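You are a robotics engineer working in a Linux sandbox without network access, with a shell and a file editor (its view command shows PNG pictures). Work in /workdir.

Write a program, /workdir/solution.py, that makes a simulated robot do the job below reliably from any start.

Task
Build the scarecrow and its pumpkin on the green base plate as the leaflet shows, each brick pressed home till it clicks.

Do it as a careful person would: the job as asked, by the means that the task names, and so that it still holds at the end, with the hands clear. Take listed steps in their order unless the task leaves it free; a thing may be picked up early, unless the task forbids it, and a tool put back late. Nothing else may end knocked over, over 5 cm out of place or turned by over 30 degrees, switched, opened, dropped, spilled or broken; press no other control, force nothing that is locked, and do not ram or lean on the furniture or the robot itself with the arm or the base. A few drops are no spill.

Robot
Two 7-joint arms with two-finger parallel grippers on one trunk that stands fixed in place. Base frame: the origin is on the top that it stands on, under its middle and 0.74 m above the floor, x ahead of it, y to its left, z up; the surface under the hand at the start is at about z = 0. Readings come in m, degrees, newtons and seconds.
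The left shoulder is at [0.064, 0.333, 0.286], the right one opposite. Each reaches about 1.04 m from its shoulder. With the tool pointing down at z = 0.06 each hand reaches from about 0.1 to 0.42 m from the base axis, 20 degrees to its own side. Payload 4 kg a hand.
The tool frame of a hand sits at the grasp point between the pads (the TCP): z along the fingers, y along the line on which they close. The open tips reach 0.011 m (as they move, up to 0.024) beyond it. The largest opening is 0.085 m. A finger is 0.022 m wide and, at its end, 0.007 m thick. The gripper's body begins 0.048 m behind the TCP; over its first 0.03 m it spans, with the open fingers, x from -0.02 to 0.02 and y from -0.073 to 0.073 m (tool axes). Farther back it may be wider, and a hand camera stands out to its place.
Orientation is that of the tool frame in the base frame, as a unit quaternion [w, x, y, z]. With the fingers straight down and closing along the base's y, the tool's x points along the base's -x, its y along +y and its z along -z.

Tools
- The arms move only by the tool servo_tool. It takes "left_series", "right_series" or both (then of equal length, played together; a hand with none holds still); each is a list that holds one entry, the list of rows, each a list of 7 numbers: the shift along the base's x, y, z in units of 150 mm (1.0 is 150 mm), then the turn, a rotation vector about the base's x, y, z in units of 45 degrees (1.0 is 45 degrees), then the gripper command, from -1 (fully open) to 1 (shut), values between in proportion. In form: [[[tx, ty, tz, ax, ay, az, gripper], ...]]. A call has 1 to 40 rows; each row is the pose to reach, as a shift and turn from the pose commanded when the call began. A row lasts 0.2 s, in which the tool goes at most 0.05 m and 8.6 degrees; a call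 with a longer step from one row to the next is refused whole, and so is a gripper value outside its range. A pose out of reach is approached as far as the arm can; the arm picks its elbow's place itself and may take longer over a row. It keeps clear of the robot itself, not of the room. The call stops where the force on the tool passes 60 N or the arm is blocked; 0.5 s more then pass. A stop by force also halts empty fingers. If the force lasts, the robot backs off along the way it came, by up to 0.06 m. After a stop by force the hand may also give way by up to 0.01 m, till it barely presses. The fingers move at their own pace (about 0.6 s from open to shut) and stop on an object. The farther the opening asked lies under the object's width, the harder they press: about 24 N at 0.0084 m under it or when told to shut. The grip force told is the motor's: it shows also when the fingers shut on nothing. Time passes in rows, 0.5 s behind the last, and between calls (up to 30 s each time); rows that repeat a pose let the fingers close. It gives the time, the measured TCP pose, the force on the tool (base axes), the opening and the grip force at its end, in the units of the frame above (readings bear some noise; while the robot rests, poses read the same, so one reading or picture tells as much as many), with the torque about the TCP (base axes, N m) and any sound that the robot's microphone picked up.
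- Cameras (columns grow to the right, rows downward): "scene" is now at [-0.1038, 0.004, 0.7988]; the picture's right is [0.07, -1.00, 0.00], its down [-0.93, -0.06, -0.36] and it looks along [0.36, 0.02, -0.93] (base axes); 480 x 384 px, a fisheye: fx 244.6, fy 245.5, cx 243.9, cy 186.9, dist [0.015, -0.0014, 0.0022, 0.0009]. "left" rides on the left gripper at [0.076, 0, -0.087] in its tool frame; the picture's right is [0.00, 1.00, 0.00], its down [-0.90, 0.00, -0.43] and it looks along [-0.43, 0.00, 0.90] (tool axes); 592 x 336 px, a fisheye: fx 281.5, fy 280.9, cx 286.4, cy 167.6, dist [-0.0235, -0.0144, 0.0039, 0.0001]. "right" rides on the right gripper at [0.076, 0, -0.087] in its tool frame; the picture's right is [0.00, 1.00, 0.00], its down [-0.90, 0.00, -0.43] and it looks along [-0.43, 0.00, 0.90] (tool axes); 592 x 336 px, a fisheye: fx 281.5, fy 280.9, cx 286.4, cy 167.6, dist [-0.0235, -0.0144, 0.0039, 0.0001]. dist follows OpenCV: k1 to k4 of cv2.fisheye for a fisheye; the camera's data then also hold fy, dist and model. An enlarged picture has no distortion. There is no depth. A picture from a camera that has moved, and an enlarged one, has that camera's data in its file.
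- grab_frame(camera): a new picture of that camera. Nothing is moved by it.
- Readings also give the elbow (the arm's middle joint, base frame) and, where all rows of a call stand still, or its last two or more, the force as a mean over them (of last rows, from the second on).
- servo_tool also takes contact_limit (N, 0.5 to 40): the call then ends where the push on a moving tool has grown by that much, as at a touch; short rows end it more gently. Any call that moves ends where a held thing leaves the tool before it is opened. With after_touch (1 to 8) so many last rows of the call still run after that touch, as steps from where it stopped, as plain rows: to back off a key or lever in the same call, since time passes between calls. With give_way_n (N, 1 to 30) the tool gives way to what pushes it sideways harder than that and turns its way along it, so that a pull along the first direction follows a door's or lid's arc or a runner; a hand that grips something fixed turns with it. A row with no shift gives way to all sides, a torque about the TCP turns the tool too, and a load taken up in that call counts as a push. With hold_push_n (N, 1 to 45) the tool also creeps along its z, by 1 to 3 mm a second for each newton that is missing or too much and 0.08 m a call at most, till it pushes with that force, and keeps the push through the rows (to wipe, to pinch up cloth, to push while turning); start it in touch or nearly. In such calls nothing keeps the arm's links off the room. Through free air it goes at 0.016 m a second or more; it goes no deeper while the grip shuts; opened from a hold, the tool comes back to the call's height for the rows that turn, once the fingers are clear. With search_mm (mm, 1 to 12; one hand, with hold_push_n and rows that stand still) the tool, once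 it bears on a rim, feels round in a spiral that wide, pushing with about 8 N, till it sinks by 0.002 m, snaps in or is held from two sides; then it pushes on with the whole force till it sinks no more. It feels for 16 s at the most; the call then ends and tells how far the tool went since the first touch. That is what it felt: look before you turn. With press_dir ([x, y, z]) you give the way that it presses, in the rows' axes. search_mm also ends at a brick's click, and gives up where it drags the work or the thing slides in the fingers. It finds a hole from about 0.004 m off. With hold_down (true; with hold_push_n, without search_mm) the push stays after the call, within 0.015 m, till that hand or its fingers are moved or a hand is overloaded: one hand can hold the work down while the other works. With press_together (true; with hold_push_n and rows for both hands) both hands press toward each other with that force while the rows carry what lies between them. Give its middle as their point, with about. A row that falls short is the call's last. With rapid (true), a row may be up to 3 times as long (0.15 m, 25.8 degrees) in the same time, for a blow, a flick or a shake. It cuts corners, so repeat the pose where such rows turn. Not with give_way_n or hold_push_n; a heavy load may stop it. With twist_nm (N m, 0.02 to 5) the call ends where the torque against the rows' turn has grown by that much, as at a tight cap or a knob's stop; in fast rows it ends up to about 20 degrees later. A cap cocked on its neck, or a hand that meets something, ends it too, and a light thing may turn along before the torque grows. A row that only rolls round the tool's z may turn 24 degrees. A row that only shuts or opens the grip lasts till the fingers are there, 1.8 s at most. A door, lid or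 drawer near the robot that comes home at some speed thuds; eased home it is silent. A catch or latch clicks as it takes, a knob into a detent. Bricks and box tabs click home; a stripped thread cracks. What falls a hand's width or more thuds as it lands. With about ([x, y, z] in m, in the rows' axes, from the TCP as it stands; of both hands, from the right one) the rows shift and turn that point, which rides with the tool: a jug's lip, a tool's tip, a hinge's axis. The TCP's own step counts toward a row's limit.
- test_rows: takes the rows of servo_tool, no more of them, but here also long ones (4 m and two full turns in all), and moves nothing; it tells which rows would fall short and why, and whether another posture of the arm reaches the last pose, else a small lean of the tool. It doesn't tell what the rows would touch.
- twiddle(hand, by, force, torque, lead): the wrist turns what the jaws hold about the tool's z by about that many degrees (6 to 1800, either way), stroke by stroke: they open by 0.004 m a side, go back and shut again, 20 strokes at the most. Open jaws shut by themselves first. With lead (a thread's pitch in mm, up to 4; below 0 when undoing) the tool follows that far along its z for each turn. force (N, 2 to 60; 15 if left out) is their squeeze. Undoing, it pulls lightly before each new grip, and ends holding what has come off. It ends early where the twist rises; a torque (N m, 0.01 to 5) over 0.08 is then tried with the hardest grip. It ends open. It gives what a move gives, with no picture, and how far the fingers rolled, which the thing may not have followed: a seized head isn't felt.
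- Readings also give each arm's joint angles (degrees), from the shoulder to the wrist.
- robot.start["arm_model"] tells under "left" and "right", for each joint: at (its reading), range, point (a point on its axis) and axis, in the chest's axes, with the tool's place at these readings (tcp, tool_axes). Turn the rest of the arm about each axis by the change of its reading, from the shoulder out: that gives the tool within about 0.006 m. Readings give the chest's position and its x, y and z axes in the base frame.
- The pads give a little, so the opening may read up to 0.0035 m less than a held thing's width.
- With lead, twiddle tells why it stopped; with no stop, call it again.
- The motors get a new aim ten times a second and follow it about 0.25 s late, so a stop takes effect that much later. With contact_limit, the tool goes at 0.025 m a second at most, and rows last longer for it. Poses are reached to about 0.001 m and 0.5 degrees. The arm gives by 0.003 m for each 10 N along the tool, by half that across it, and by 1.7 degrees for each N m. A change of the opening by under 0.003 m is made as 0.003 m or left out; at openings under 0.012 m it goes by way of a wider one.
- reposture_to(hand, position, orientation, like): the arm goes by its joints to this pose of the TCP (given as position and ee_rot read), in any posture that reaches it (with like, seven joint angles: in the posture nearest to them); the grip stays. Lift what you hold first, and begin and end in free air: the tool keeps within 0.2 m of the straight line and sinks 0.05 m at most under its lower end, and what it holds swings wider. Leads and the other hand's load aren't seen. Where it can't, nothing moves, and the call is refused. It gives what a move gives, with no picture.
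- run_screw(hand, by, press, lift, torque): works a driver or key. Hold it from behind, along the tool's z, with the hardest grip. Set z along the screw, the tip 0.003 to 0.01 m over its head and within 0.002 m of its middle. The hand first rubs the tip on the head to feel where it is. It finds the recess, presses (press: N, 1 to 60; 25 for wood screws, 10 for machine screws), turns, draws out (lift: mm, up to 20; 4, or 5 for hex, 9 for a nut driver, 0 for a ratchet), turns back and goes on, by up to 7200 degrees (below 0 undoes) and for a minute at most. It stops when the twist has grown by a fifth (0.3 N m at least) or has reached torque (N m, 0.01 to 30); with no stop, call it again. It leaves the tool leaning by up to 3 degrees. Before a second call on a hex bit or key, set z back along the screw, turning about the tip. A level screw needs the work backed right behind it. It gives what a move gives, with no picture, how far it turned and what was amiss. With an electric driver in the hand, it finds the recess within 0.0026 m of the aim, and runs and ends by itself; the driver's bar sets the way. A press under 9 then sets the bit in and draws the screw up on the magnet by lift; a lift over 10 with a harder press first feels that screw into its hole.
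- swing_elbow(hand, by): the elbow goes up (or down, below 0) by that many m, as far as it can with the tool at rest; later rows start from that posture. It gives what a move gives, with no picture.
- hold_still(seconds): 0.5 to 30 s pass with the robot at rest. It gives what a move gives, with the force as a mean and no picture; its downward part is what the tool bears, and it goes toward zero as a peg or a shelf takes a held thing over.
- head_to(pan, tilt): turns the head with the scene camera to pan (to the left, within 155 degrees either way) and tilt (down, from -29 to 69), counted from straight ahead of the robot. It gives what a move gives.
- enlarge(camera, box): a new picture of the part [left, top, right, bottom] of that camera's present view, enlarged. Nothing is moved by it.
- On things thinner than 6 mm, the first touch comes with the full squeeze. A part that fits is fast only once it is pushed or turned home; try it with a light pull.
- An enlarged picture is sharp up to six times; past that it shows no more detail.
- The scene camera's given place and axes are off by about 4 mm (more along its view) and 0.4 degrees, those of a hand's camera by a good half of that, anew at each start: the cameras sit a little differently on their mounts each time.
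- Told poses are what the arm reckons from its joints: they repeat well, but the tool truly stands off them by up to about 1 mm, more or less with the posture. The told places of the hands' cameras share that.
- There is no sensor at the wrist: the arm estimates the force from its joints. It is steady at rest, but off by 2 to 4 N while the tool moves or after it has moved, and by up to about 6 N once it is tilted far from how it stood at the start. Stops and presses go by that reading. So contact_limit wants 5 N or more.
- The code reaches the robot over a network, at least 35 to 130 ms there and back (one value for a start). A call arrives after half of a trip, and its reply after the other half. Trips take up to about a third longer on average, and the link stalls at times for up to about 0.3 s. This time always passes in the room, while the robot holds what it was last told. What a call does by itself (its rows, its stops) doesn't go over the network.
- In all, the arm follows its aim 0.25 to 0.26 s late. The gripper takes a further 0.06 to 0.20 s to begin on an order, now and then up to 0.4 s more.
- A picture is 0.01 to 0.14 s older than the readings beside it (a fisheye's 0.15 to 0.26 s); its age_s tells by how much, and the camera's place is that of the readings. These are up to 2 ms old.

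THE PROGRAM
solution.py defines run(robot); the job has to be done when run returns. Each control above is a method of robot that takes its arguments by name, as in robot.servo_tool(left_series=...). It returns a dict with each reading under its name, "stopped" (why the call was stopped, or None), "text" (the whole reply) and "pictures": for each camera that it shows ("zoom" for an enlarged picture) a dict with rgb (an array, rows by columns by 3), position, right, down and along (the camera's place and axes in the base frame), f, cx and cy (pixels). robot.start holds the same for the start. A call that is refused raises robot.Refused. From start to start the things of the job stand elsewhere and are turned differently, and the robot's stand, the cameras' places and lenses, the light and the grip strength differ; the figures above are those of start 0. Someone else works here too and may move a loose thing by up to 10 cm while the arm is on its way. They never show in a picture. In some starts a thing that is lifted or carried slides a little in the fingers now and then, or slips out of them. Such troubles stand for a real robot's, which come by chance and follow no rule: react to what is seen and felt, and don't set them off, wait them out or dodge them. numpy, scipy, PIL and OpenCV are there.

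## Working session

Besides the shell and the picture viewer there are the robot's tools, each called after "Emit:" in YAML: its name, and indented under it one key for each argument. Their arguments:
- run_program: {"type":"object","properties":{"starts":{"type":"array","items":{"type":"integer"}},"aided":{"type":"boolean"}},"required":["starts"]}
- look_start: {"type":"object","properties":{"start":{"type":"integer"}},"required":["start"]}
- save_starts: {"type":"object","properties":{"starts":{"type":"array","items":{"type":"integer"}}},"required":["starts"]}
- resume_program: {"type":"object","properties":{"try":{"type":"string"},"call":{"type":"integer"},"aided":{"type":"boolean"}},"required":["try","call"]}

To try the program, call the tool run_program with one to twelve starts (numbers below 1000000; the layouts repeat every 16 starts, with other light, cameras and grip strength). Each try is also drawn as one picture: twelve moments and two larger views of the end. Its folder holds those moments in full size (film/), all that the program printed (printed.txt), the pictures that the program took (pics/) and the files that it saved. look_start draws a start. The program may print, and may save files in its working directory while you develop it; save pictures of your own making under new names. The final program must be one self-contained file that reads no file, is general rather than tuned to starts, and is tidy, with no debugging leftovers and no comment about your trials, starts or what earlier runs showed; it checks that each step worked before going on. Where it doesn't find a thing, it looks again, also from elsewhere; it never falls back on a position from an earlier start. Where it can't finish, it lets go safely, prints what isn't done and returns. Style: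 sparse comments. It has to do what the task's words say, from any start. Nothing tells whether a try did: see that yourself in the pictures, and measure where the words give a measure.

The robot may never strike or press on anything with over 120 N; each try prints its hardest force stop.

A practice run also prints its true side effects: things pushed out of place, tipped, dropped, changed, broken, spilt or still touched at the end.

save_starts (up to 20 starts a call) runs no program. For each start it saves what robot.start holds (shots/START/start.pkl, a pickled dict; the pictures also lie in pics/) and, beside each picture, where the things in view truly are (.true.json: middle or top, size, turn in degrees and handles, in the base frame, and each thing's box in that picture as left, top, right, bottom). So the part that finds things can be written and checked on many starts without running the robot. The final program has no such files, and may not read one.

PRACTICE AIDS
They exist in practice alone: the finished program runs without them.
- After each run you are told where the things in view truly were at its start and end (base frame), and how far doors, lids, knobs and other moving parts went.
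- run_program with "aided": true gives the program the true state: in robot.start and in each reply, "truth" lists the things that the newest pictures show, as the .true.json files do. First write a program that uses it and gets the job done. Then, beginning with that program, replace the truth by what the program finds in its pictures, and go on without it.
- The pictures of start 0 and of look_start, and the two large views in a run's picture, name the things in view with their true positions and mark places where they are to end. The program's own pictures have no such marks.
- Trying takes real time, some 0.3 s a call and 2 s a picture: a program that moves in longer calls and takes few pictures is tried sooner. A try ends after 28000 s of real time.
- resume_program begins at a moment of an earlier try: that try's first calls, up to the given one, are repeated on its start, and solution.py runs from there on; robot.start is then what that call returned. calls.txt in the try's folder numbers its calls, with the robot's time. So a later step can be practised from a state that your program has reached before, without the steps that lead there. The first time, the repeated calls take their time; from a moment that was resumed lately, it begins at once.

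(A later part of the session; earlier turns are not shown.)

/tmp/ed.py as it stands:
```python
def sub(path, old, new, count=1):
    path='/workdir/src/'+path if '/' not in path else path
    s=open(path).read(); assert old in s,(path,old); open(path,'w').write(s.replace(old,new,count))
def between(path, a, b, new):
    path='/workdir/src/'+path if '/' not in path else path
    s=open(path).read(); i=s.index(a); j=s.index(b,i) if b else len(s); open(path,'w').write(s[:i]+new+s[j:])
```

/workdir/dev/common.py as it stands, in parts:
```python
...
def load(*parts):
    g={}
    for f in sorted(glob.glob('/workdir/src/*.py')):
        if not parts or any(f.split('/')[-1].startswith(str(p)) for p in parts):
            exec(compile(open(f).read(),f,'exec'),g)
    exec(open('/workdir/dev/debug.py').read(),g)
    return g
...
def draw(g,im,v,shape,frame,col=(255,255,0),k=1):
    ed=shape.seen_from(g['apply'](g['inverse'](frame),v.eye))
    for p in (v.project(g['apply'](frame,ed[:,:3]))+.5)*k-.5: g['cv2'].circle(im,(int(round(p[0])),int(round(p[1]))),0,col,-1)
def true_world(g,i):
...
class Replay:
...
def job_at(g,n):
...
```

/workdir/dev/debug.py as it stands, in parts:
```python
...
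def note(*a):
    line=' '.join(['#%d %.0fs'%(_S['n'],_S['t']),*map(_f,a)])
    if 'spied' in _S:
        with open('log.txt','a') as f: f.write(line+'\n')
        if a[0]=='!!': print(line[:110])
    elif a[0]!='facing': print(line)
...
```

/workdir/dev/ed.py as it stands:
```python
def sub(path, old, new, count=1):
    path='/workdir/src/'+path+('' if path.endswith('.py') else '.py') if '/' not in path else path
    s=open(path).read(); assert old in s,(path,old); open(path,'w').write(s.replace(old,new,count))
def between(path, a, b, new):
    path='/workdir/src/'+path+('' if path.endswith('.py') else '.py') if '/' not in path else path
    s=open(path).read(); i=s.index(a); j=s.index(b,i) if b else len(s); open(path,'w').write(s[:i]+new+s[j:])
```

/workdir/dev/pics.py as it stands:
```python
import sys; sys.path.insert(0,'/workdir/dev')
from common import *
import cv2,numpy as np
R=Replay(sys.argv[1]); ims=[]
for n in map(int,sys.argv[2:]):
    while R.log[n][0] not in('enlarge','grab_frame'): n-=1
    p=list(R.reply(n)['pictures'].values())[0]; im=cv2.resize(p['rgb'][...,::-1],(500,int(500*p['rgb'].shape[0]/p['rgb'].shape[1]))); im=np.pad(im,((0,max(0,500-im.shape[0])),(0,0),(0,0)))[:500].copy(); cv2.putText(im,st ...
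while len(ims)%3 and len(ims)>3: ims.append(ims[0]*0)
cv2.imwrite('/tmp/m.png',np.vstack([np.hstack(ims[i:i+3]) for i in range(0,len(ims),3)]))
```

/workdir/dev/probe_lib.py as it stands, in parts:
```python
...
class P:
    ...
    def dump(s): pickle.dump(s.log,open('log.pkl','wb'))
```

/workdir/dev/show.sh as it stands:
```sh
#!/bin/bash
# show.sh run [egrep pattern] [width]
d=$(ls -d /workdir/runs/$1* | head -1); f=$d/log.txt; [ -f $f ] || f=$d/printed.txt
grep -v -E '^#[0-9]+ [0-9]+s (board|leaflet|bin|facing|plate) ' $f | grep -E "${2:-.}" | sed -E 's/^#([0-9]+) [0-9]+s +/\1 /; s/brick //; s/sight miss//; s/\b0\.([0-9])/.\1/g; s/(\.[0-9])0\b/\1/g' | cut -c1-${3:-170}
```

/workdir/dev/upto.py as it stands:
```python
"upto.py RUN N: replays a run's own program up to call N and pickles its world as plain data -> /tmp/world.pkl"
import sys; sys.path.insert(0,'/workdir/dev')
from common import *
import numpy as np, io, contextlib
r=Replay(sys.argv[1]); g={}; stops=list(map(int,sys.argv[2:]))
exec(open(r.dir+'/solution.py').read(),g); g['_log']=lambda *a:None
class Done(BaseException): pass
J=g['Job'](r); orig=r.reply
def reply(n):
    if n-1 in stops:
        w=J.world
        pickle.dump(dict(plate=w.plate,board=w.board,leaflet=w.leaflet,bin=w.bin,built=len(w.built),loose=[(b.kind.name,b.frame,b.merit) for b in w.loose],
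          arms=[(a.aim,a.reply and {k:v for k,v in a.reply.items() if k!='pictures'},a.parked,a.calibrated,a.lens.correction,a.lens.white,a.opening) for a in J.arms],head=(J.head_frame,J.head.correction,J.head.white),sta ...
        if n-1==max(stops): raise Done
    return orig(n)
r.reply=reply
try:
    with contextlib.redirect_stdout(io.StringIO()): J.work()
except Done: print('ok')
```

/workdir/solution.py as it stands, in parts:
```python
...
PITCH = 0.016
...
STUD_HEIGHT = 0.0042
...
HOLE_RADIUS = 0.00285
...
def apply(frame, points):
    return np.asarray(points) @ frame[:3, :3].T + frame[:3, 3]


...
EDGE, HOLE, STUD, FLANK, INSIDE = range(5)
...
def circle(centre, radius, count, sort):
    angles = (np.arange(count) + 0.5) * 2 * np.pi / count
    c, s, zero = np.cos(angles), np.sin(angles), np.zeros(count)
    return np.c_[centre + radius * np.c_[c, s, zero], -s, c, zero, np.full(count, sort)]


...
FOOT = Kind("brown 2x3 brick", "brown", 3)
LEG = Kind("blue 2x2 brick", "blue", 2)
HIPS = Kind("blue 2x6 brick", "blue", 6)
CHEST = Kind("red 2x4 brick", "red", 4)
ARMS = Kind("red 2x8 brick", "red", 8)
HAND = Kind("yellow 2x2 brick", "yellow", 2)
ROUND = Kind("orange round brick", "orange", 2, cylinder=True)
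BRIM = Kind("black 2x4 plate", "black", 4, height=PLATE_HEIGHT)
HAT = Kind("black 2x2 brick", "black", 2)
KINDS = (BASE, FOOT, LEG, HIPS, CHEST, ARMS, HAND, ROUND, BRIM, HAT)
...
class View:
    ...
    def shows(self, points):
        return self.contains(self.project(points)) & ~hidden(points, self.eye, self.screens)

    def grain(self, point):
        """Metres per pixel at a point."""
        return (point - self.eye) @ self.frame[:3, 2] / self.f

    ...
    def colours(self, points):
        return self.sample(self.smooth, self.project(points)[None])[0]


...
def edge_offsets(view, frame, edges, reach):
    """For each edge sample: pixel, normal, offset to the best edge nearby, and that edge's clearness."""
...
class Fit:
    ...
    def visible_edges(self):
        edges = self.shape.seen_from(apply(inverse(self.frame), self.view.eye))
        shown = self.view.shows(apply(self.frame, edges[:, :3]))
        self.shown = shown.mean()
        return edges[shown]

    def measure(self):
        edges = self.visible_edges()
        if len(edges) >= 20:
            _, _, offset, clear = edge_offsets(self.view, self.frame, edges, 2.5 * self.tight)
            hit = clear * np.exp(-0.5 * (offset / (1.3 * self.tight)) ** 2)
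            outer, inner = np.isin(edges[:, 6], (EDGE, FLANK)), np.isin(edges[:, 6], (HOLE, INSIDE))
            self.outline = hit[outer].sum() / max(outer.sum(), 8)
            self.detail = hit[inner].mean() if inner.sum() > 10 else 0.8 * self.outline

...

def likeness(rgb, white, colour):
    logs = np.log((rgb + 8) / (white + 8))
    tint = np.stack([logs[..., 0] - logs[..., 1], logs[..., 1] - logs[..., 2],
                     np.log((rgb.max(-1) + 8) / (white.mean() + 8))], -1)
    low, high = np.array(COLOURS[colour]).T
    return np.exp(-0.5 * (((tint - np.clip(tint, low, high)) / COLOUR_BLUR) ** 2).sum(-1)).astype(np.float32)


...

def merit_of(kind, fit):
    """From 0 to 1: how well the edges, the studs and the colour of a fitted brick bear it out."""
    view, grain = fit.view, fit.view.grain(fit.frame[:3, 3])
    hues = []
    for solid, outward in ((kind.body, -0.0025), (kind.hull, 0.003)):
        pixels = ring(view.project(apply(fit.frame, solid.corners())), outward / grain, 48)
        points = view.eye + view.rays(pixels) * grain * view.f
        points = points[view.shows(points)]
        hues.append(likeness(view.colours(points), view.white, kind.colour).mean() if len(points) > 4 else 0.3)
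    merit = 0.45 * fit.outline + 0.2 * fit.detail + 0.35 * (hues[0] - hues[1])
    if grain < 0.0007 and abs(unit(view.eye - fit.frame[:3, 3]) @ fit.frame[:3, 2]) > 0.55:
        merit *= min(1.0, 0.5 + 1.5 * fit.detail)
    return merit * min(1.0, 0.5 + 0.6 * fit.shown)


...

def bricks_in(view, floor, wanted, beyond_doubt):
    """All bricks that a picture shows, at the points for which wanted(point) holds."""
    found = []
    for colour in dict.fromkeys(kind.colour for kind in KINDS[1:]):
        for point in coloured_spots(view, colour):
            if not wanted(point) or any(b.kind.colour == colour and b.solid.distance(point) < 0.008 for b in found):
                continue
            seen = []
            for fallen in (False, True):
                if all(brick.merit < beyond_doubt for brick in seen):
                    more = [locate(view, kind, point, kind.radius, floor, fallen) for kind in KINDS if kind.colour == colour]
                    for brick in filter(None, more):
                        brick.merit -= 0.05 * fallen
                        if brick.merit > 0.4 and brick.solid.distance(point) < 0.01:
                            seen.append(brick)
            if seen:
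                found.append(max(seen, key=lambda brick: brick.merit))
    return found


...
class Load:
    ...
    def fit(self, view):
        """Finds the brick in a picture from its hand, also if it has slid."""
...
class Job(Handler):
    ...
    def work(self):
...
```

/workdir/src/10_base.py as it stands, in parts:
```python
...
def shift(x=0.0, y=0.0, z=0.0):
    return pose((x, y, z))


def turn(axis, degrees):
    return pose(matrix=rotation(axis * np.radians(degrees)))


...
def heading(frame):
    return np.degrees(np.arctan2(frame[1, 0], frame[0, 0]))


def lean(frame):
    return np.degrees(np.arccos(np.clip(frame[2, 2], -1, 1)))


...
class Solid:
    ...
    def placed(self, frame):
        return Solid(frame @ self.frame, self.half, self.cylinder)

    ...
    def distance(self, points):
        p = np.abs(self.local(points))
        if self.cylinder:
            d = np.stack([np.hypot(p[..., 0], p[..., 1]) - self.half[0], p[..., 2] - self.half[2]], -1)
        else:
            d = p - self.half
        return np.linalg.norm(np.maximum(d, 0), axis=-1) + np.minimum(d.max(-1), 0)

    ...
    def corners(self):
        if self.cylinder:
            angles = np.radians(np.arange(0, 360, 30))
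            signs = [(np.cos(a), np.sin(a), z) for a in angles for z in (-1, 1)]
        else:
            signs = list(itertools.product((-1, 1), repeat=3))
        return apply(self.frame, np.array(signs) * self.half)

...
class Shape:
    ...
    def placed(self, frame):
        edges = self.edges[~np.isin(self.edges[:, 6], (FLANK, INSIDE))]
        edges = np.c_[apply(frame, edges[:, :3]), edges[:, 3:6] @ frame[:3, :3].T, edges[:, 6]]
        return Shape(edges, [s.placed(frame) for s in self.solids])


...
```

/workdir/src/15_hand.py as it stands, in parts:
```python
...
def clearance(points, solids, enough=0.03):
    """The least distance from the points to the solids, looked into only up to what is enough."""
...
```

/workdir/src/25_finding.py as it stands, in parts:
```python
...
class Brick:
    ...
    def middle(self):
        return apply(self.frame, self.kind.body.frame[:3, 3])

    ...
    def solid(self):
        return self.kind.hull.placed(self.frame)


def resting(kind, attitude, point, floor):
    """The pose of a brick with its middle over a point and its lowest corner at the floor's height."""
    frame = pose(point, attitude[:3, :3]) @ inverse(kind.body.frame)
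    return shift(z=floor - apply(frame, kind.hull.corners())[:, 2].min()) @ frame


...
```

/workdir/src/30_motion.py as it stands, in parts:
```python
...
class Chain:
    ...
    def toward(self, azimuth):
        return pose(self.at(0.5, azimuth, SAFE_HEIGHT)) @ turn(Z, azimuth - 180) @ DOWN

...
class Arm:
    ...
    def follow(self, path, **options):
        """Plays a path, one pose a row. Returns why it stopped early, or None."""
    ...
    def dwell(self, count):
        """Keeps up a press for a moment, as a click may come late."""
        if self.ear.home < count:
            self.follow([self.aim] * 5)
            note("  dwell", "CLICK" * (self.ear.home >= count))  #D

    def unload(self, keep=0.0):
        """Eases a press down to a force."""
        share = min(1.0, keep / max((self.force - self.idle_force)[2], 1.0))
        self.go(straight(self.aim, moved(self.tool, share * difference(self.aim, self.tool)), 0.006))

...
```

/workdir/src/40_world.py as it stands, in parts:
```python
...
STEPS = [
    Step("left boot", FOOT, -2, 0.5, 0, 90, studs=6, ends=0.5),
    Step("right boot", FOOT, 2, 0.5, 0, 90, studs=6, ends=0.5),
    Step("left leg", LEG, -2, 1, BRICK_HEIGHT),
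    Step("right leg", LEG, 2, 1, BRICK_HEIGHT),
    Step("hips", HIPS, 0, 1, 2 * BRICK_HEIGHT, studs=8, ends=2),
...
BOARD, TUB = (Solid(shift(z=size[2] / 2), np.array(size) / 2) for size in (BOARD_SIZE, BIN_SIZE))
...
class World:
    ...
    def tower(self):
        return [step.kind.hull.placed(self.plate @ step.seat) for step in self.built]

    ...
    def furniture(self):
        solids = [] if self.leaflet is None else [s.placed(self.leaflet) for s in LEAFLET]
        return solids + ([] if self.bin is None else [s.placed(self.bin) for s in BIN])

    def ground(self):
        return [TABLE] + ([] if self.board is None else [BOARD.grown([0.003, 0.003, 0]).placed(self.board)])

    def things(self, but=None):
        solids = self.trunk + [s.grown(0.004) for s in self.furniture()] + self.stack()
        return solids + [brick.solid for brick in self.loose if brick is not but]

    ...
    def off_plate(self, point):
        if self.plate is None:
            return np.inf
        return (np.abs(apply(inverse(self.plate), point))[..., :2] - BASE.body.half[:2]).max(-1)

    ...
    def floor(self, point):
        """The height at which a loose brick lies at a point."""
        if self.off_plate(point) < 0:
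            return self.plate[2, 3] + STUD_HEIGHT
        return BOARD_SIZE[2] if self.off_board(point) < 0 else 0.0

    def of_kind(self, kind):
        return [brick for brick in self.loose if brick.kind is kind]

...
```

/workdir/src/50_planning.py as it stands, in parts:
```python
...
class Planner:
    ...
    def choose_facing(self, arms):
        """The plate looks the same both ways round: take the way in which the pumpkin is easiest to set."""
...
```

View /tmp/m.png

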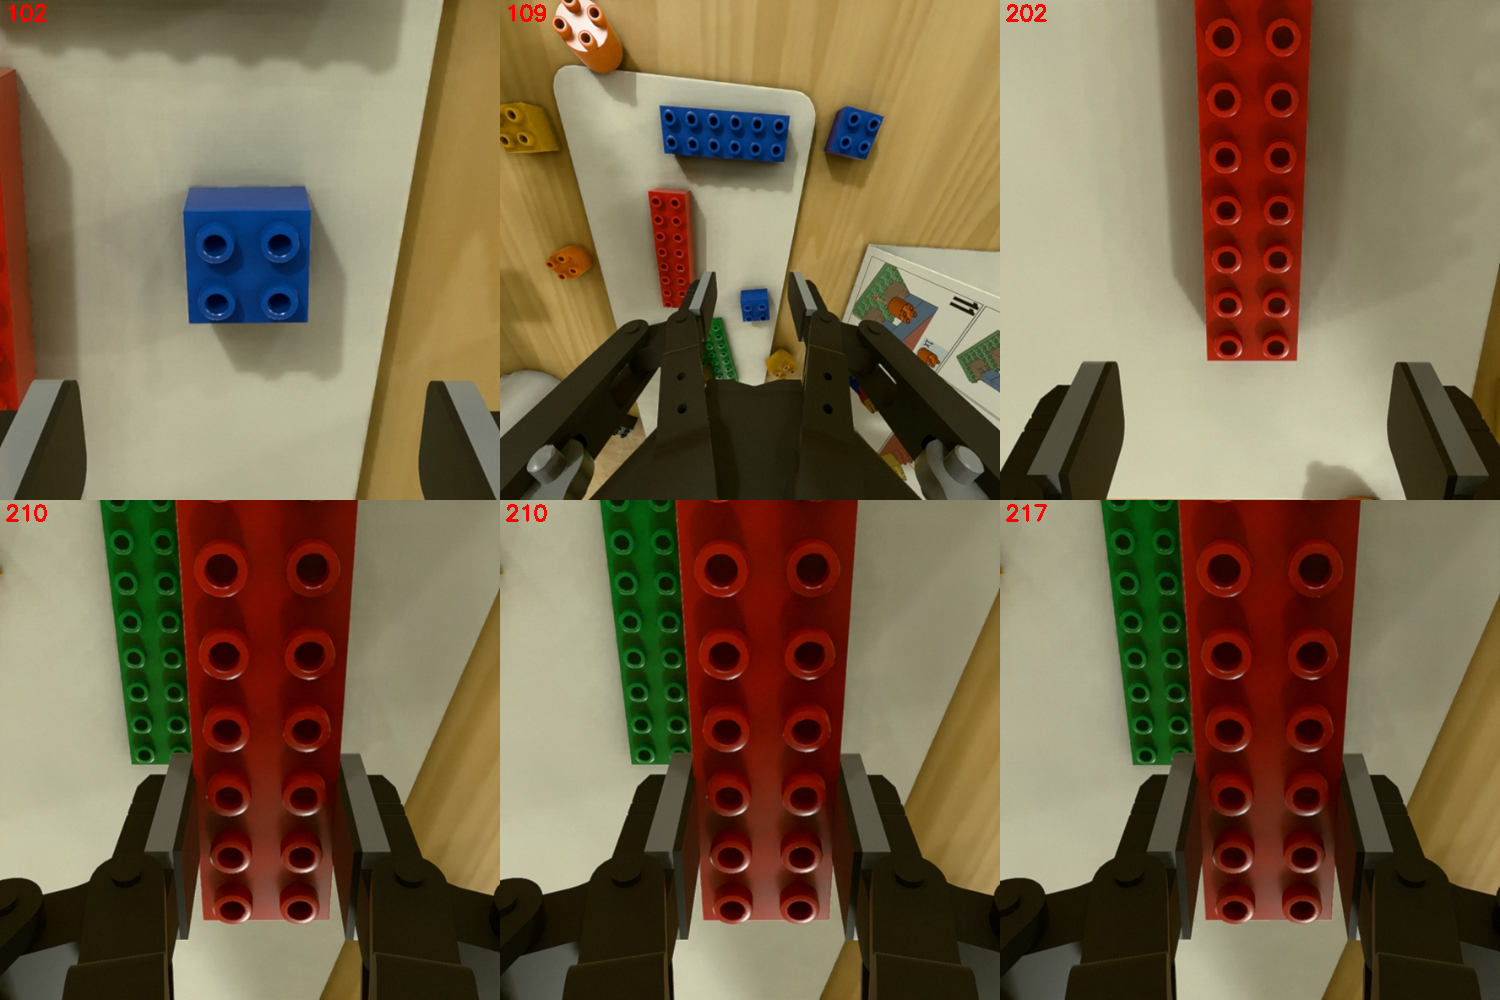

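```bash
cd /workdir && export OMP_NUM_THREADS=1 OPENBLAS_NUM_THREADS=1 && python3 dev/upto.py 046_start140 108 201 414 429 && cat > /tmp/e3.py <<'EOF'
import sys; sys.path.insert(0,'/workdir/dev')
from ed import *
sub('20_vision','''    def measure(self):
        edges = self.visible_edges()
        if len(edges) >= 20:
            _, _, offset, clear = edge_offsets(self.view, self.frame, edges, 2.5 * self.tight)
            hit = clear * np.exp(-0.5 * (offset / (1.3 * self.tight)) ** 2)
''','''    def hits(self, edges):
        _, _, offset, clear = edge_offsets(self.view, self.frame, edges, 2.5 * self.tight)
        return clear * np.exp(-0.5 * (offset / (1.3 * self.tight)) ** 2)

    def measure(self):
        edges = self.visible_edges()
        if len(edges) >= 20:
            hit = self.hits(edges)
''')
sub('25_finding','''def merit_of(kind, fit):''','''def runs_on(kind, fit):
    """Whether the studs go on beyond a side of a fitted brick, as they do on a part of a longer one."""
    view = fit.view
    for way in (X, -X, Y, -Y)[:len(kind.turns)]:
        studs = kind.studs[kind.studs @ way > kind.a - PITCH] + PITCH * way
        holes = np.vstack([circle(stud, HOLE_RADIUS, 14, HOLE) for stud in studs])
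        face = apply(fit.frame, studs - STUD_HEIGHT * Z - 0.006 * way)
        note_run(kind, fit, way, holes, face)  #D
        if view.shows(apply(fit.frame, holes[:, :3])).all() and fit.hits(holes).mean() > max(0.3, 0.6 * fit.detail) \\
                and likeness(view.colours(face), view.white, kind.colour).mean() > 0.5:
            return True
    return False


def merit_of(kind, fit):''')
sub('25_finding','''    return merit * min(1.0, 0.5 + 0.6 * fit.shown)''','''    return merit * min(1.0, 0.5 + 0.6 * fit.shown) * (0.5 if runs_on(kind, fit) else 1)''')
EOF
python3 /tmp/e3.py; echo "def note_run(*a): pass" >> dev/debug.py; cat > dev/t_runs.py <<'EOF'
"t_runs.py RUN..: replays the runs' take_stock pictures with the current source; tells how short kinds fare on long bricks, and false alarms"
import sys; sys.path.insert(0,'/workdir/dev')
from common import *
import numpy as np, io, contextlib
g=load(); 
for run in sys.argv[1:]:
    f=f'/tmp/stock_{run}.pkl'
    if not os.path.exists(f):
        r=Replay(run); h={}; exec(open(r.dir+'/solution.py').read(),h); h['_log']=lambda *a:None; out=[]; orig=h['bricks_in']
        def bi(view,*a):
            res=orig(view,*a)
            out.append(dict(n=r.n,rgb=view.rgb,frame=view.frame,f=view.f,c=view.centre,white=view.white,screens=[(s.frame,s.half,s.cylinder) for s in view.screens],found=[(b.kind.name,b.frame,b.merit) for b in res])); return res
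        h['bricks_in']=bi; J=h['Job'](r)
        try:
            with contextlib.redirect_stdout(io.StringIO()): J.work()
        except Exception as e: print('end',repr(e))
        pickle.dump(out,open(f,'wb'))
    K={k.name:k for k in g['KINDS']}; short={'red 2x8 brick':'red 2x4 brick','blue 2x6 brick':'blue 2x2 brick','black 2x4 plate':'black 2x2 brick'}
    for d in pickle.load(open(f,'rb')):
        v=g['View'](d['rgb'],d['frame'],d['f'],*d['c']); v.white=d['white']; v.screens=[g['Solid'](*s) for s in d['screens']]
        for name,fr,m in d['found']:
            rec=[]
            g['note_run']=lambda kind,fit,way,holes,face: rec.append((round(float(fit.hits(holes).mean()),2) if v.shows(g['apply'](fit.frame,holes[:,:3])).all() else -1,round(float(fit.detail),2),round(float(g['likeness'](v.colours(face),v.white,kind.colour).mean()),2)))
            k=K[name]; b=g['refine'](v,k,fr); gr=v.grain(fr[:3,3])*1e3
            if g['runs_on'](k,g['Fit'](v,k.shape,b.frame,(.001,)*3+(1,)*3,.0005)): print(run,d['n'],'ALARM',name,'%.2f -> %.2f'%(m,b.merit),'grain %.2f'%gr,rec[-1])
            if name in short and gr<.5:
                s=K[short[name]]
                for sg in (1,-1):
                    rec.clear(); b=g['refine'](v,s,fr@g['shift'](sg*(k.a-s.a)),.004)
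                    print(run,d['n'],'  part of',name,'%.2f'%m,'-> %.2f'%b.merit,'grain %.2f'%gr,max(rec))
EOF
(python3 dev/t_runs.py 046_start140 046_start133 046_start141 > /tmp/a.txt 2>&1 &  python3 dev/t_runs.py 046_start135 046_start139 046_start144 > /tmp/b.txt 2>&1; wait); cat /tmp/a.txt /tmp/b.txt
```

```text
ok
046_start140 63 ALARM black 2x2 brick 0.70 -> 0.35 grain 0.65 (0.9, 0.96, 1.0)
046_start140 162   part of blue 2x6 brick 0.90 -> 0.35 grain 0.35 (0.89, 0.91, 1.0)
046_start140 162   part of blue 2x6 brick 0.90 -> 0.35 grain 0.35 (0.91, 0.92, 1.0)
046_start140 202   part of red 2x8 brick 0.97 -> 0.38 grain 0.26 (0.94, 0.94, 1.0)
046_start140 202   part of red 2x8 brick 0.97 -> 0.37 grain 0.26 (0.97, 0.97, 1.0)
046_start140 293   part of red 2x8 brick 0.90 -> 0.36 grain 0.44 (0.95, 0.93, 1.0)
046_start140 293   part of red 2x8 brick 0.90 -> 0.41 grain 0.44 (0.94, 0.96, 1.0)
046_start140 434   part of black 2x4 plate 0.92 -> 0.37 grain 0.28 (0.65, 0.86, 1.0)
046_start140 434   part of black 2x4 plate 0.92 -> 0.38 grain 0.28 (0.74, 0.66, 1.0)
046_start140 440   part of black 2x4 plate 0.91 -> 0.27 grain 0.29 (0.57, 0.77, 0.94)
046_start140 440   part of black 2x4 plate 0.91 -> 0.25 grain 0.29 (0.55, 0.76, 0.99)
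046_start140 472   part of black 2x4 plate 0.92 -> 0.34 grain 0.28 (0.78, 0.88, 1.0)
046_start140 472   part of black 2x4 plate 0.92 -> 0.32 grain 0.28 (0.79, 0.82, 1.0)
046_start133 155   part of blue 2x6 brick 0.90 -> 0.35 grain 0.32 (0.9, 0.91, 1.0)
046_start133 155   part of blue 2x6 brick 0.90 -> 0.36 grain 0.32 (0.86, 0.89, 1.0)
046_start133 221   part of red 2x8 brick 0.91 -> 0.38 grain 0.43 (0.97, 0.91, 1.0)
046_start133 221   part of red 2x8 brick 0.91 -> 0.41 grain 0.43 (0.94, 0.98, 1.0)
046_start133 324   part of black 2x4 plate 0.94 -> 0.34 grain 0.28 (0.83, 0.79, 0.63)
046_start133 324   part of black 2x4 plate 0.94 -> 0.31 grain 0.28 (0.47, 0.72, 1.0)
046_start141 36 ALARM yellow 2x2 brick 0.67 -> 0.34 grain 0.24 (0.97, 0.97, 0.81)
046_start141 160   part of blue 2x6 brick 0.94 -> 0.38 grain 0.34 (0.84, 0.92, 1.0)
046_start141 160   part of blue 2x6 brick 0.94 -> 0.39 grain 0.34 (0.87, 0.82, 1.0)
046_start141 257   part of red 2x8 brick 0.94 -> 0.39 grain 0.44 (0.97, 0.93, 1.0)
046_start141 257   part of red 2x8 brick 0.94 -> 0.41 grain 0.44 (0.95, 0.95, 1.0)
046_start141 413   part of black 2x4 plate 0.89 -> 0.30 grain 0.29 (0.6, 0.67, 1.0)
046_start141 413   part of black 2x4 plate 0.89 -> 0.33 grain 0.29 (0.59, 0.69, 1.0)
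046_start135 168   part of blue 2x6 brick 0.88 -> 0.34 grain 0.35 (0.87, 0.91, 1.0)
046_start135 168   part of blue 2x6 brick 0.88 -> 0.36 grain 0.35 (0.76, 0.9, 1.0)
046_start135 258   part of red 2x8 brick 0.90 -> 0.36 grain 0.44 (0.88, 0.91, 1.0)
046_start135 258   part of red 2x8 brick 0.90 -> 0.40 grain 0.44 (0.85, 0.9, 1.0)
046_start135 418   part of black 2x4 plate 0.89 -> 0.31 grain 0.29 (0.53, 0.62, 1.0)
046_start135 418   part of black 2x4 plate 0.89 -> 0.32 grain 0.29 (0.52, 0.64, 1.0)
046_start139 201   part of blue 2x6 brick 0.91 -> 0.35 grain 0.33 (0.93, 0.89, 1.0)
046_start139 201   part of blue 2x6 brick 0.91 -> 0.38 grain 0.33 (0.97, 0.98, 1.0)
046_start139 292   part of red 2x8 brick 0.92 -> 0.38 grain 0.44 (0.96, 0.92, 1.0)
046_start139 292   part of red 2x8 brick 0.92 -> 0.41 grain 0.44 (0.93, 0.96, 1.0)
046_start139 407   part of black 2x4 plate 0.87 -> 0.25 grain 0.29 (0.78, 0.87, 1.0)
046_start139 407   part of black 2x4 plate 0.87 -> 0.27 grain 0.29 (0.83, 0.84, 1.0)
046_start139 413   part of black 2x4 plate 0.91 -> 0.33 grain 0.28 (0.74, 0.78, 1.0)
046_start139 413   part of black 2x4 plate 0.91 -> 0.31 grain 0.28 (0.66, 0.75, 1.0)
046_start144 154   part of blue 2x6 brick 0.89 -> 0.35 grain 0.35 (0.89, 0.89, 1.0)
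046_start144 154   part of blue 2x6 brick 0.89 -> 0.36 grain 0.35 (0.91, 0.91, 1.0)
046_start144 253   part of red 2x8 brick 0.91 -> 0.37 grain 0.43 (0.93, 0.91, 1.0)
046_start144 253   part of red 2x8 brick 0.91 -> 0.42 grain 0.43 (0.93, 0.95, 1.0)
046_start144 360   part of black 2x4 plate 0.90 -> 0.25 grain 0.28 (0.66, 0.64, 1.0)
046_start144 360   part of black 2x4 plate 0.90 -> 0.24 grain 0.28 (0.54, 0.6, 1.0)
046_start144 379   part of black 2x4 plate 0.96 -> 0.31 grain 0.28 (0.81, 0.86, 1.0)
046_start144 379   part of black 2x4 plate 0.96 -> 0.33 grain 0.28 (0.89, 0.88, 1.0)
```

```bash
cd /workdir && export OMP_NUM_THREADS=1 OPENBLAS_NUM_THREADS=1 && cat > /tmp/t5.py <<'EOF'
import sys; sys.path.insert(0,'/workdir/dev')
from common import *
import numpy as np, cv2
g=load(); K={k.name:k for k in g['KINDS']}; ims=[]
for run,n in (('046_start140',63),('046_start141',36)):
    for d in pickle.load(open(f'/tmp/stock_{run}.pkl','rb')):
        if d['n']==n:
            v=g['View'](d['rgb'],d['frame'],d['f'],*d['c']); im=d['rgb'][...,::-1].copy()
            for name,fr,m in d['found']: draw(g,im,v,K[name].sketch,fr); print(run,name,fr[:3,3].round(3),round(m,2))
            ims.append(im)
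cv2.imwrite('/tmp/m.png',np.hstack(ims))
EOF
python3 /tmp/t5.py; dev/show.sh 046_start141 | head -20
```

```text
046_start140 brown 2x3 brick [ 0.104 -0.445  0.019] 0.86
046_start140 black 2x2 brick [ 0.324 -0.567  0.016] 0.7
046_start140 black 2x2 brick [ 0.188 -0.415  0.019] 0.78
046_start141 brown 2x3 brick [ 0.699 -0.218  0.019] 0.84
046_start141 brown 2x3 brick [ 0.626 -0.217  0.019] 0.71
046_start141 yellow 2x2 brick [ 0.705 -0.224  0.019] 0.67
20 green [480 -3.57 14] .78
20 green [480 -3.46 14] .78
20 13 red 2x8 300,-40 0 .9; blue 2x2 274,39 0 .86; blue 2x6 127,-18 11 .85; blue 2x2 251,109 0 .84; orange round 222,-189 0 .83; orange round 125,-133 0 .81; brown 2x3 69
20 plan right brown 2x3 [625 -218 9.6] -> left boot cost .51 tilt .0 w 47
24 structure 2 .93 .94 1.0
30 structure 2 .89 .96 1.0
30 calibration right [1.64 2.82 -1.76] [.21 .01 -.02] worst .94 .93 .91 [179 166 141]
30 plan right brown 2x3 [693 -218 9.6] -> left boot cost .09 tilt .0 w 47
36 seen [5.83 -.01 -.34] z -.51 lean .37 merit 1.84
36 plan right brown 2x3 [699 -218 9.26] -> left boot cost .17 tilt .37 w 47
44  [-.3 .8 46 .1 .1 -.4] slid [.4 .3] n1 sup [.86 .81] plate [.3 .0] [.89 .85]
46  [.1 .2 12 -.2 -.1 .3] slid [.0 .3] n1 sup [.82 .8] plate [.5 .0] [.88 .78]
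48 dab [.25 .53 4.17] 5.2
53 press .0:5 .0:6 -.1:9 .0:12 .0:14 -.1:17 | side [1.2 .3] moved [-.1 -.3] 
55 press .0:17 .1:20 4.7:14 | side [2.9 1.2] moved [-.3 -.8] CLICK
56 structure 4 .57 .19 .44
59 plan right brown 2x3 [620 -217 9.6] -> right boot cost .11 tilt .0 w 47
67 seen [6.0 -.49 .47] z .36 lean .24 merit 1.91
67 plan right brown 2x3 [626 -217 10] -> right boot cost .12 tilt .24 w 47
76  [1.4 -.7 47 .2 .1 .4] slid [.9 .2] n1 sup [.79 .83] plate [1.1 .1] [.74 .86]
```

View /tmp/m.png

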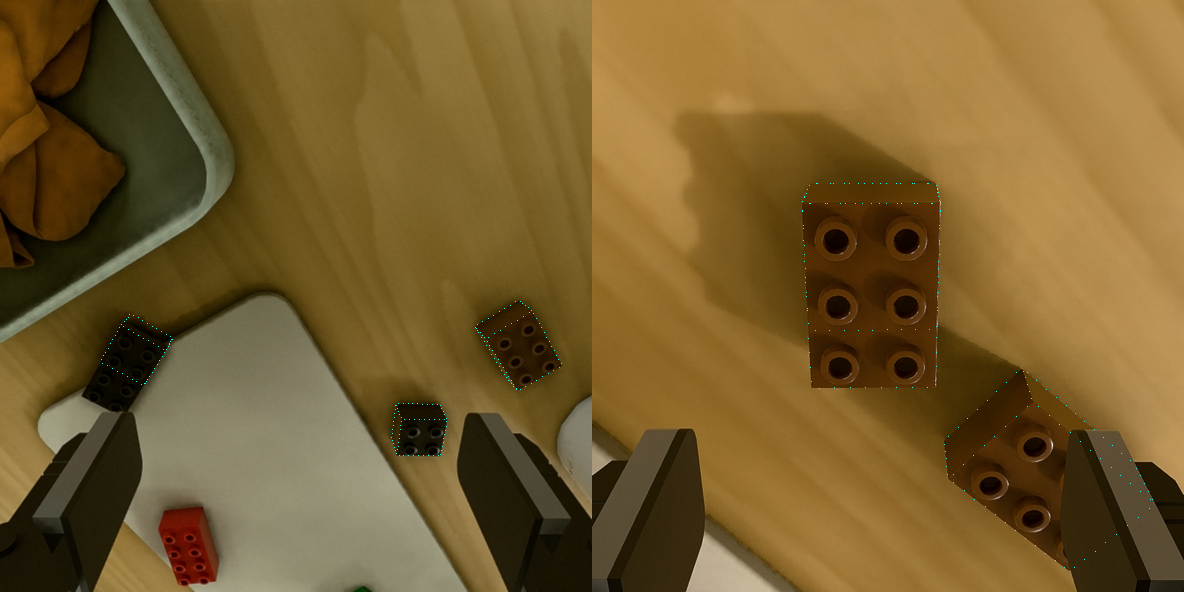

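```bash
cd /workdir && export OMP_NUM_THREADS=1 OPENBLAS_NUM_THREADS=1 && sed -i '/note_run(kind, fit, way, holes, face)/d' src/25_finding.py && cat > /tmp/t6.py <<'EOF'
import sys; sys.path.insert(0,'/workdir/dev')
from common import *
g=load(); globals().update(g)
for n in (414,429):
    J=job_at(g,n); w=J.world
    print(n,'bin',w.bin[:3,3].round(3),heading(w.bin),'board',w.board[:3,3].round(3))
    for b in w.loose: print('  ',b.kind.name,b.middle.round(4),'yaw %.0f lean %.1f merit %.2f'%(heading(b.frame),lean(b.frame),b.merit),'low %.1f'%(b.solid.corners()[:,2].min()*1e3), 'to bin %.3f'%TUB.placed(w.bin).distance(b.middle))
EOF
python3 /tmp/t6.py; python3 dev/pics.py 046_start141 46 56 76; cp /tmp/m.png /tmp/m1.png;  python3 dev/pics.py 046_start140 434 440 448; python3 -c "
import cv2,numpy as np; cv2.imwrite('/tmp/m.png',np.vstack([cv2.imread('/tmp/m1.png'),cv2.imread('/tmp/m.png')]))"
```

```text
414 bin [ 0.312 -0.735  0.   ] 0.3 board [ 0.324 -0.229  0.   ]
   black 2x2 brick [ 0.1881 -0.4151  0.0089] yaw 59 lean 0.7 merit 0.99 low -1.0 to bin 0.211
   orange round brick [ 0.1909 -0.0713  0.0096] yaw 30 lean 0.0 merit 0.76 low 0.0 to bin 0.554
   black 2x4 plate [ 0.3387 -0.556   0.0079] yaw 24 lean 3.1 merit 0.72 low 2.8 to bin 0.069
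429 bin [ 0.31  -0.735  0.   ] 90.0 board [ 0.324 -0.228  0.   ]
   black 2x2 brick [ 0.1881 -0.4151  0.0089] yaw 59 lean 0.7 merit 0.99 low -1.0 to bin 0.210
   orange round brick [ 0.1909 -0.0713  0.0096] yaw 30 lean 0.0 merit 0.76 low 0.0 to bin 0.554
```

View /tmp/m.png

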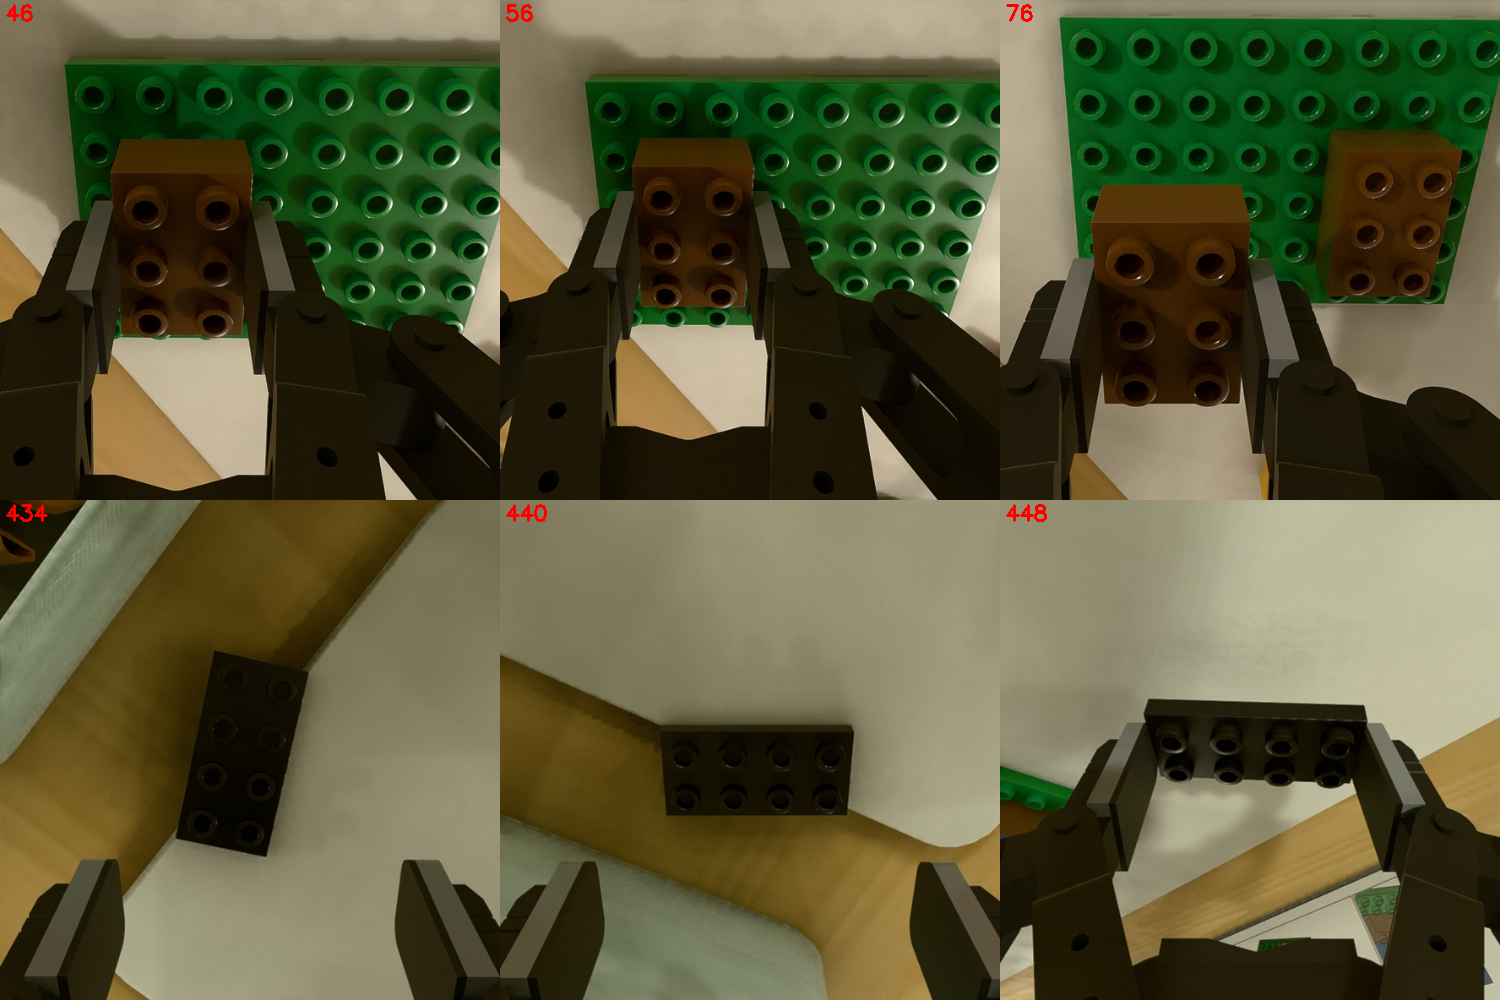

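```bash
cd /workdir && export OMP_NUM_THREADS=1 OPENBLAS_NUM_THREADS=1 && cat > /tmp/e4.py <<'EOF'
import sys; sys.path.insert(0,'/workdir/dev')
from ed import *
between('30_motion','''    def dwell(self, count):''','''    def unload(''','''    def dwell(self, count):
        """Keeps up a press for a moment, as a click may come late and pictures lag."""
        before = self.ear.home  #D
        self.follow([self.aim] * (5 if self.ear.home < count else 1))
        if before < count or self.ear.home != before: note("  dwell", self.ear.home - before)  #D

''')
EOF
python3 /tmp/e4.py; cat dev/t_flip.py; cat dev/t_plan.py
```

```text
import sys; sys.path.insert(0,'/workdir/dev')
from common import *
g=load(); globals().update(g)
bad=0
for seed in (range(int(sys.argv[1]),int(sys.argv[2])) if len(sys.argv)==3 else map(int,sys.argv[1:])):
    rng=np.random.default_rng(seed); i=seed%16
    w,arms=true_world(g,i); P=Planner(w,arms); t=time.time(); out=[]
    for a in arms: a.parked=True; a.aim=shift(z=1)
    P.choose_facing(arms)
    k=rng.integers(13); kind=STEPS[k].kind
    atts=[np.eye(4)]+[a for a,_ in kind.fallen]; att=atts[rng.integers(len(atts))]
    w.built=STEPS[:k]
    for s in w.built: w.loose.remove(w.of_kind(s.kind)[0])
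    b=w.of_kind(kind)[0]; src=b.middle
    for _ in range(500):
        p=src+(w.plate[:3,3]-src)*rng.uniform(0,1.1)+rng.normal(0,.04,3); p[2]=w.floor(p)
        b.frame=resting(kind,turn(Z,rng.uniform(0,360))@att,p,p[2])
        if clearance(apply(b.frame,kind.skin),w.solids(b))>-0.0005: break
    out.append(str(upward(kind,b.frame).round(1)+0))
    P.worst_direct=3.5
    for n in range(6):
        pl=P.toward(STEPS[k],b,arms)
        if pl is None: out.append('NONE'); break
        out.append('%s%.1f %s'%(pl.arm.name[0],pl.cost,'SEAT' if pl.goal.step else upward(kind,pl.goal.frame).round(1)+0))
        if pl.goal.step: break
        b.frame=pl.goal.frame; P.worst_direct=np.inf
    print(seed,'L%d'%i,STEPS[k].name,p[:2].round(2),'plate %.2f'%w.off_plate(p),'%.0fs'%(time.time()-t),*out,flush=True)
import sys; sys.path.insert(0,'/workdir/dev')
from common import *
g=load(); globals().update(g)
for i in map(int,sys.argv[1:]):
    w,arms=true_world(g,i); P=Planner(w,arms); t=time.time(); out=[]
    for a in arms: a.parked=True; a.aim=shift(z=1)
    P.choose_facing(arms)
    for b in w.loose:
        if P.boxed_in(b,arms):
            p=P.aside(b,arms); out.append('EARLY '+b.kind.colour+(' %.1f'%p.cost if p else ' none'))
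            if p: b.frame=p.goal.frame
    for st in STEPS:
        for k in range(3):
            t0=time.time()
            ps=[p for p in (P.toward(st,b,arms) for b in w.loose if b.kind is st.kind) if p]
            if not ps: out.append(st.name+':NONE'); w.built.append(st); break
            p=min(ps,key=lambda p:p.cost+(0 if p.goal.step else 3))
            for a in arms: a.parked=a is not p.arm
            tilt=180-lean(p.grasp.tool)
            out.append('%s%s%.1f%s'%(p.arm.name[0].upper(),'' if p.goal.step else '*',p.cost,'/%d'%round(tilt) if tilt>1 else '')+('(%.0fs)'%(time.time()-t0) if time.time()-t0>4 else ''))
            if p.goal.step: w.loose.remove(p.brick); w.built.append(st); break
            p.brick.frame=p.goal.frame
    print(i,'%.0fs'%(time.time()-t),*out,flush=True)
```

```bash
cd /workdir && export OMP_NUM_THREADS=1 OPENBLAS_NUM_THREADS=1 && cat > dev/t_stuck.py <<'EOF'
"t_stuck.py mode a b: upright brick moved (m) or dropped by the tower (d); prints the cases with no plan"
import sys; sys.path.insert(0,'/workdir/dev')
from common import *
g=load(); globals().update(g)
mode=sys.argv[1]; cache={}
def case(seed):
    rng=np.random.default_rng(seed); i=seed%16
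    w,arms=true_world(g,i); P=Planner(w,arms)
    for a in arms: a.parked=True; a.aim=shift(z=1)
    if i not in cache: P.choose_facing(arms); cache[i]=w.plate
    w.plate=cache[i]
    k=rng.integers(13); kind=STEPS[k].kind
    w.built=STEPS[:k]
    for s in w.built: w.loose.remove(w.of_kind(s.kind)[0])
    b=w.of_kind(kind)[0]; src=b.middle
    for _ in range(2000):
        if mode=='m': p=src+rng.uniform(.04,.1)*turn(Z,rng.uniform(0,360))[:3,0]
        else: p=(w.plate@STEPS[k].seat)[:3,3]+rng.normal(0,.04,3)
        p[2]=w.floor(p)
        b.frame=resting(kind,turn(Z,rng.uniform(0,360)),p,p[2]); s=apply(b.frame,kind.skin)
        if p[0]>-.04 and clearance(s,w.ground())>-0.0005 and clearance(s,w.things(b))>(.01 if mode=='m' else -.0005): break
    P.worst_direct=3.5
    return w,arms,P,k,b
if __name__=='__main__':
  for seed in (range(int(sys.argv[2]),int(sys.argv[3])) if len(sys.argv)==4 else map(int,sys.argv[2:])):
    w,arms,P,k,b=case(seed); t=time.time(); pl=P.toward(STEPS[k],b,arms); s=apply(b.frame,b.kind.skin)
    if pl is None:
        others=w.loose; w.loose=[b]; alone=P.toward(STEPS[k],b,arms); w.loose=others
        print(seed,'L%d'%(seed%16),STEPS[k].name,b.middle[:2].round(2),'NONE' if not alone else 'neighbours','plate %.3f'%w.off_plate(b.middle),'tower %.3f'%clearance(s,w.tower(),.1),'furn %.3f'%clearance(s,w.furniture(),.1),'trunk %.3f'%clearance(s,w.trunk,.1),'%.0fs'%(time.time()-t),flush=True)
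    else: print(seed,'ok',flush=True)
EOF
(timeout 540 python3 dev/t_stuck.py m 0 300 > /tmp/a.txt 2>&1 & timeout 540 python3 dev/t_stuck.py d 0 300 > /tmp/b.txt 2>&1; wait); wc -l /tmp/a.txt /tmp/b.txt; grep -v ok /tmp/a.txt; echo; grep -v ok /tmp/b.txt
```

```text
 300 /tmp/a.txt
 300 /tmp/b.txt
 600 total
171 L11 brim [ 0.37 -0.57] NONE plate 0.206 tower 0.100 furn 0.017 trunk 0.100 1s

2 L2 brim [ 0.29 -0.26] NONE plate -0.010 tower -0.008 furn 0.100 trunk 0.100 2s
4 L4 head [ 0.36 -0.23] NONE plate -0.007 tower 0.001 furn 0.100 trunk 0.100 7s
10 L10 brim [ 0.27 -0.19] NONE plate -0.033 tower -0.009 furn 0.100 trunk 0.100 2s
22 L6 brim [ 0.25 -0.33] NONE plate 0.036 tower 0.032 furn 0.100 trunk 0.100 2s
50 L2 brim [ 0.29 -0.21] NONE plate -0.014 tower -0.010 furn 0.100 trunk 0.100 2s
67 L3 brim [0.32 0.07] NONE plate -0.028 tower -0.009 furn 0.100 trunk 0.100 2s
73 L9 brim [ 0.39 -0.26] NONE plate -0.004 tower -0.003 furn 0.034 trunk 0.100 2s
78 L14 head [0.39 0.13] NONE plate -0.045 tower -0.011 furn 0.094 trunk 0.100 8s
80 L0 hat [ 0.45 -0.19] NONE plate 0.038 tower 0.037 furn 0.004 trunk 0.100 3s
96 L0 brim [ 0.32 -0.17] NONE plate -0.032 tower -0.009 furn 0.100 trunk 0.100 2s
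134 L6 brim [ 0.29 -0.26] NONE plate -0.046 tower -0.009 furn 0.100 trunk 0.100 2s
167 L7 head [ 0.37 -0.13] NONE plate -0.034 tower -0.011 furn 0.100 trunk 0.100 9s
171 L11 brim [ 0.31 -0.25] NONE plate -0.047 tower -0.006 furn 0.100 trunk 0.100 2s
173 L13 brim [ 0.49 -0.  ] NONE plate -0.039 tower -0.009 furn 0.100 trunk 0.100 2s
215 L7 hat [ 0.32 -0.15] NONE plate -0.019 tower -0.011 furn 0.100 trunk 0.100 3s
217 L9 head [ 0.33 -0.23] NONE plate -0.035 tower -0.008 furn 0.100 trunk 0.100 8s
220 L12 brim [ 0.29 -0.2 ] NONE plate -0.017 tower -0.010 furn 0.100 trunk 0.100 2s
226 L2 hat [ 0.28 -0.22] NONE plate -0.005 tower -0.006 furn 0.100 trunk 0.100 3s
228 L4 right hand [ 0.34 -0.22] NONE plate -0.027 tower -0.011 furn 0.100 trunk 0.100 4s
237 L13 brim [0.51 0.04] NONE plate -0.013 tower -0.009 furn 0.100 trunk 0.100 3s
246 L6 head [ 0.28 -0.31] NONE plate -0.001 tower 0.002 furn 0.100 trunk 0.100 6s
252 L12 brim [ 0.3  -0.19] NONE plate -0.028 tower -0.010 furn 0.100 trunk 0.100 2s
262 L6 head [ 0.32 -0.26] NONE plate -0.036 tower -0.008 furn 0.100 trunk 0.100 7s
263 L7 brim [ 0.35 -0.14] NONE plate -0.042 tower -0.009 furn 0.100 trunk 0.100 2s
265 L9 head [ 0.38 -0.23] NONE plate -0.029 tower -0.010 furn 0.054 trunk 0.100 8s
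282 L10 brim [ 0.22 -0.3 ] NONE plate 0.039 tower 0.023 furn 0.100 trunk 0.076 2s
299 L11 brim [ 0.31 -0.25] NONE plate -0.046 tower -0.009 furn 0.100 trunk 0.100 2s
```

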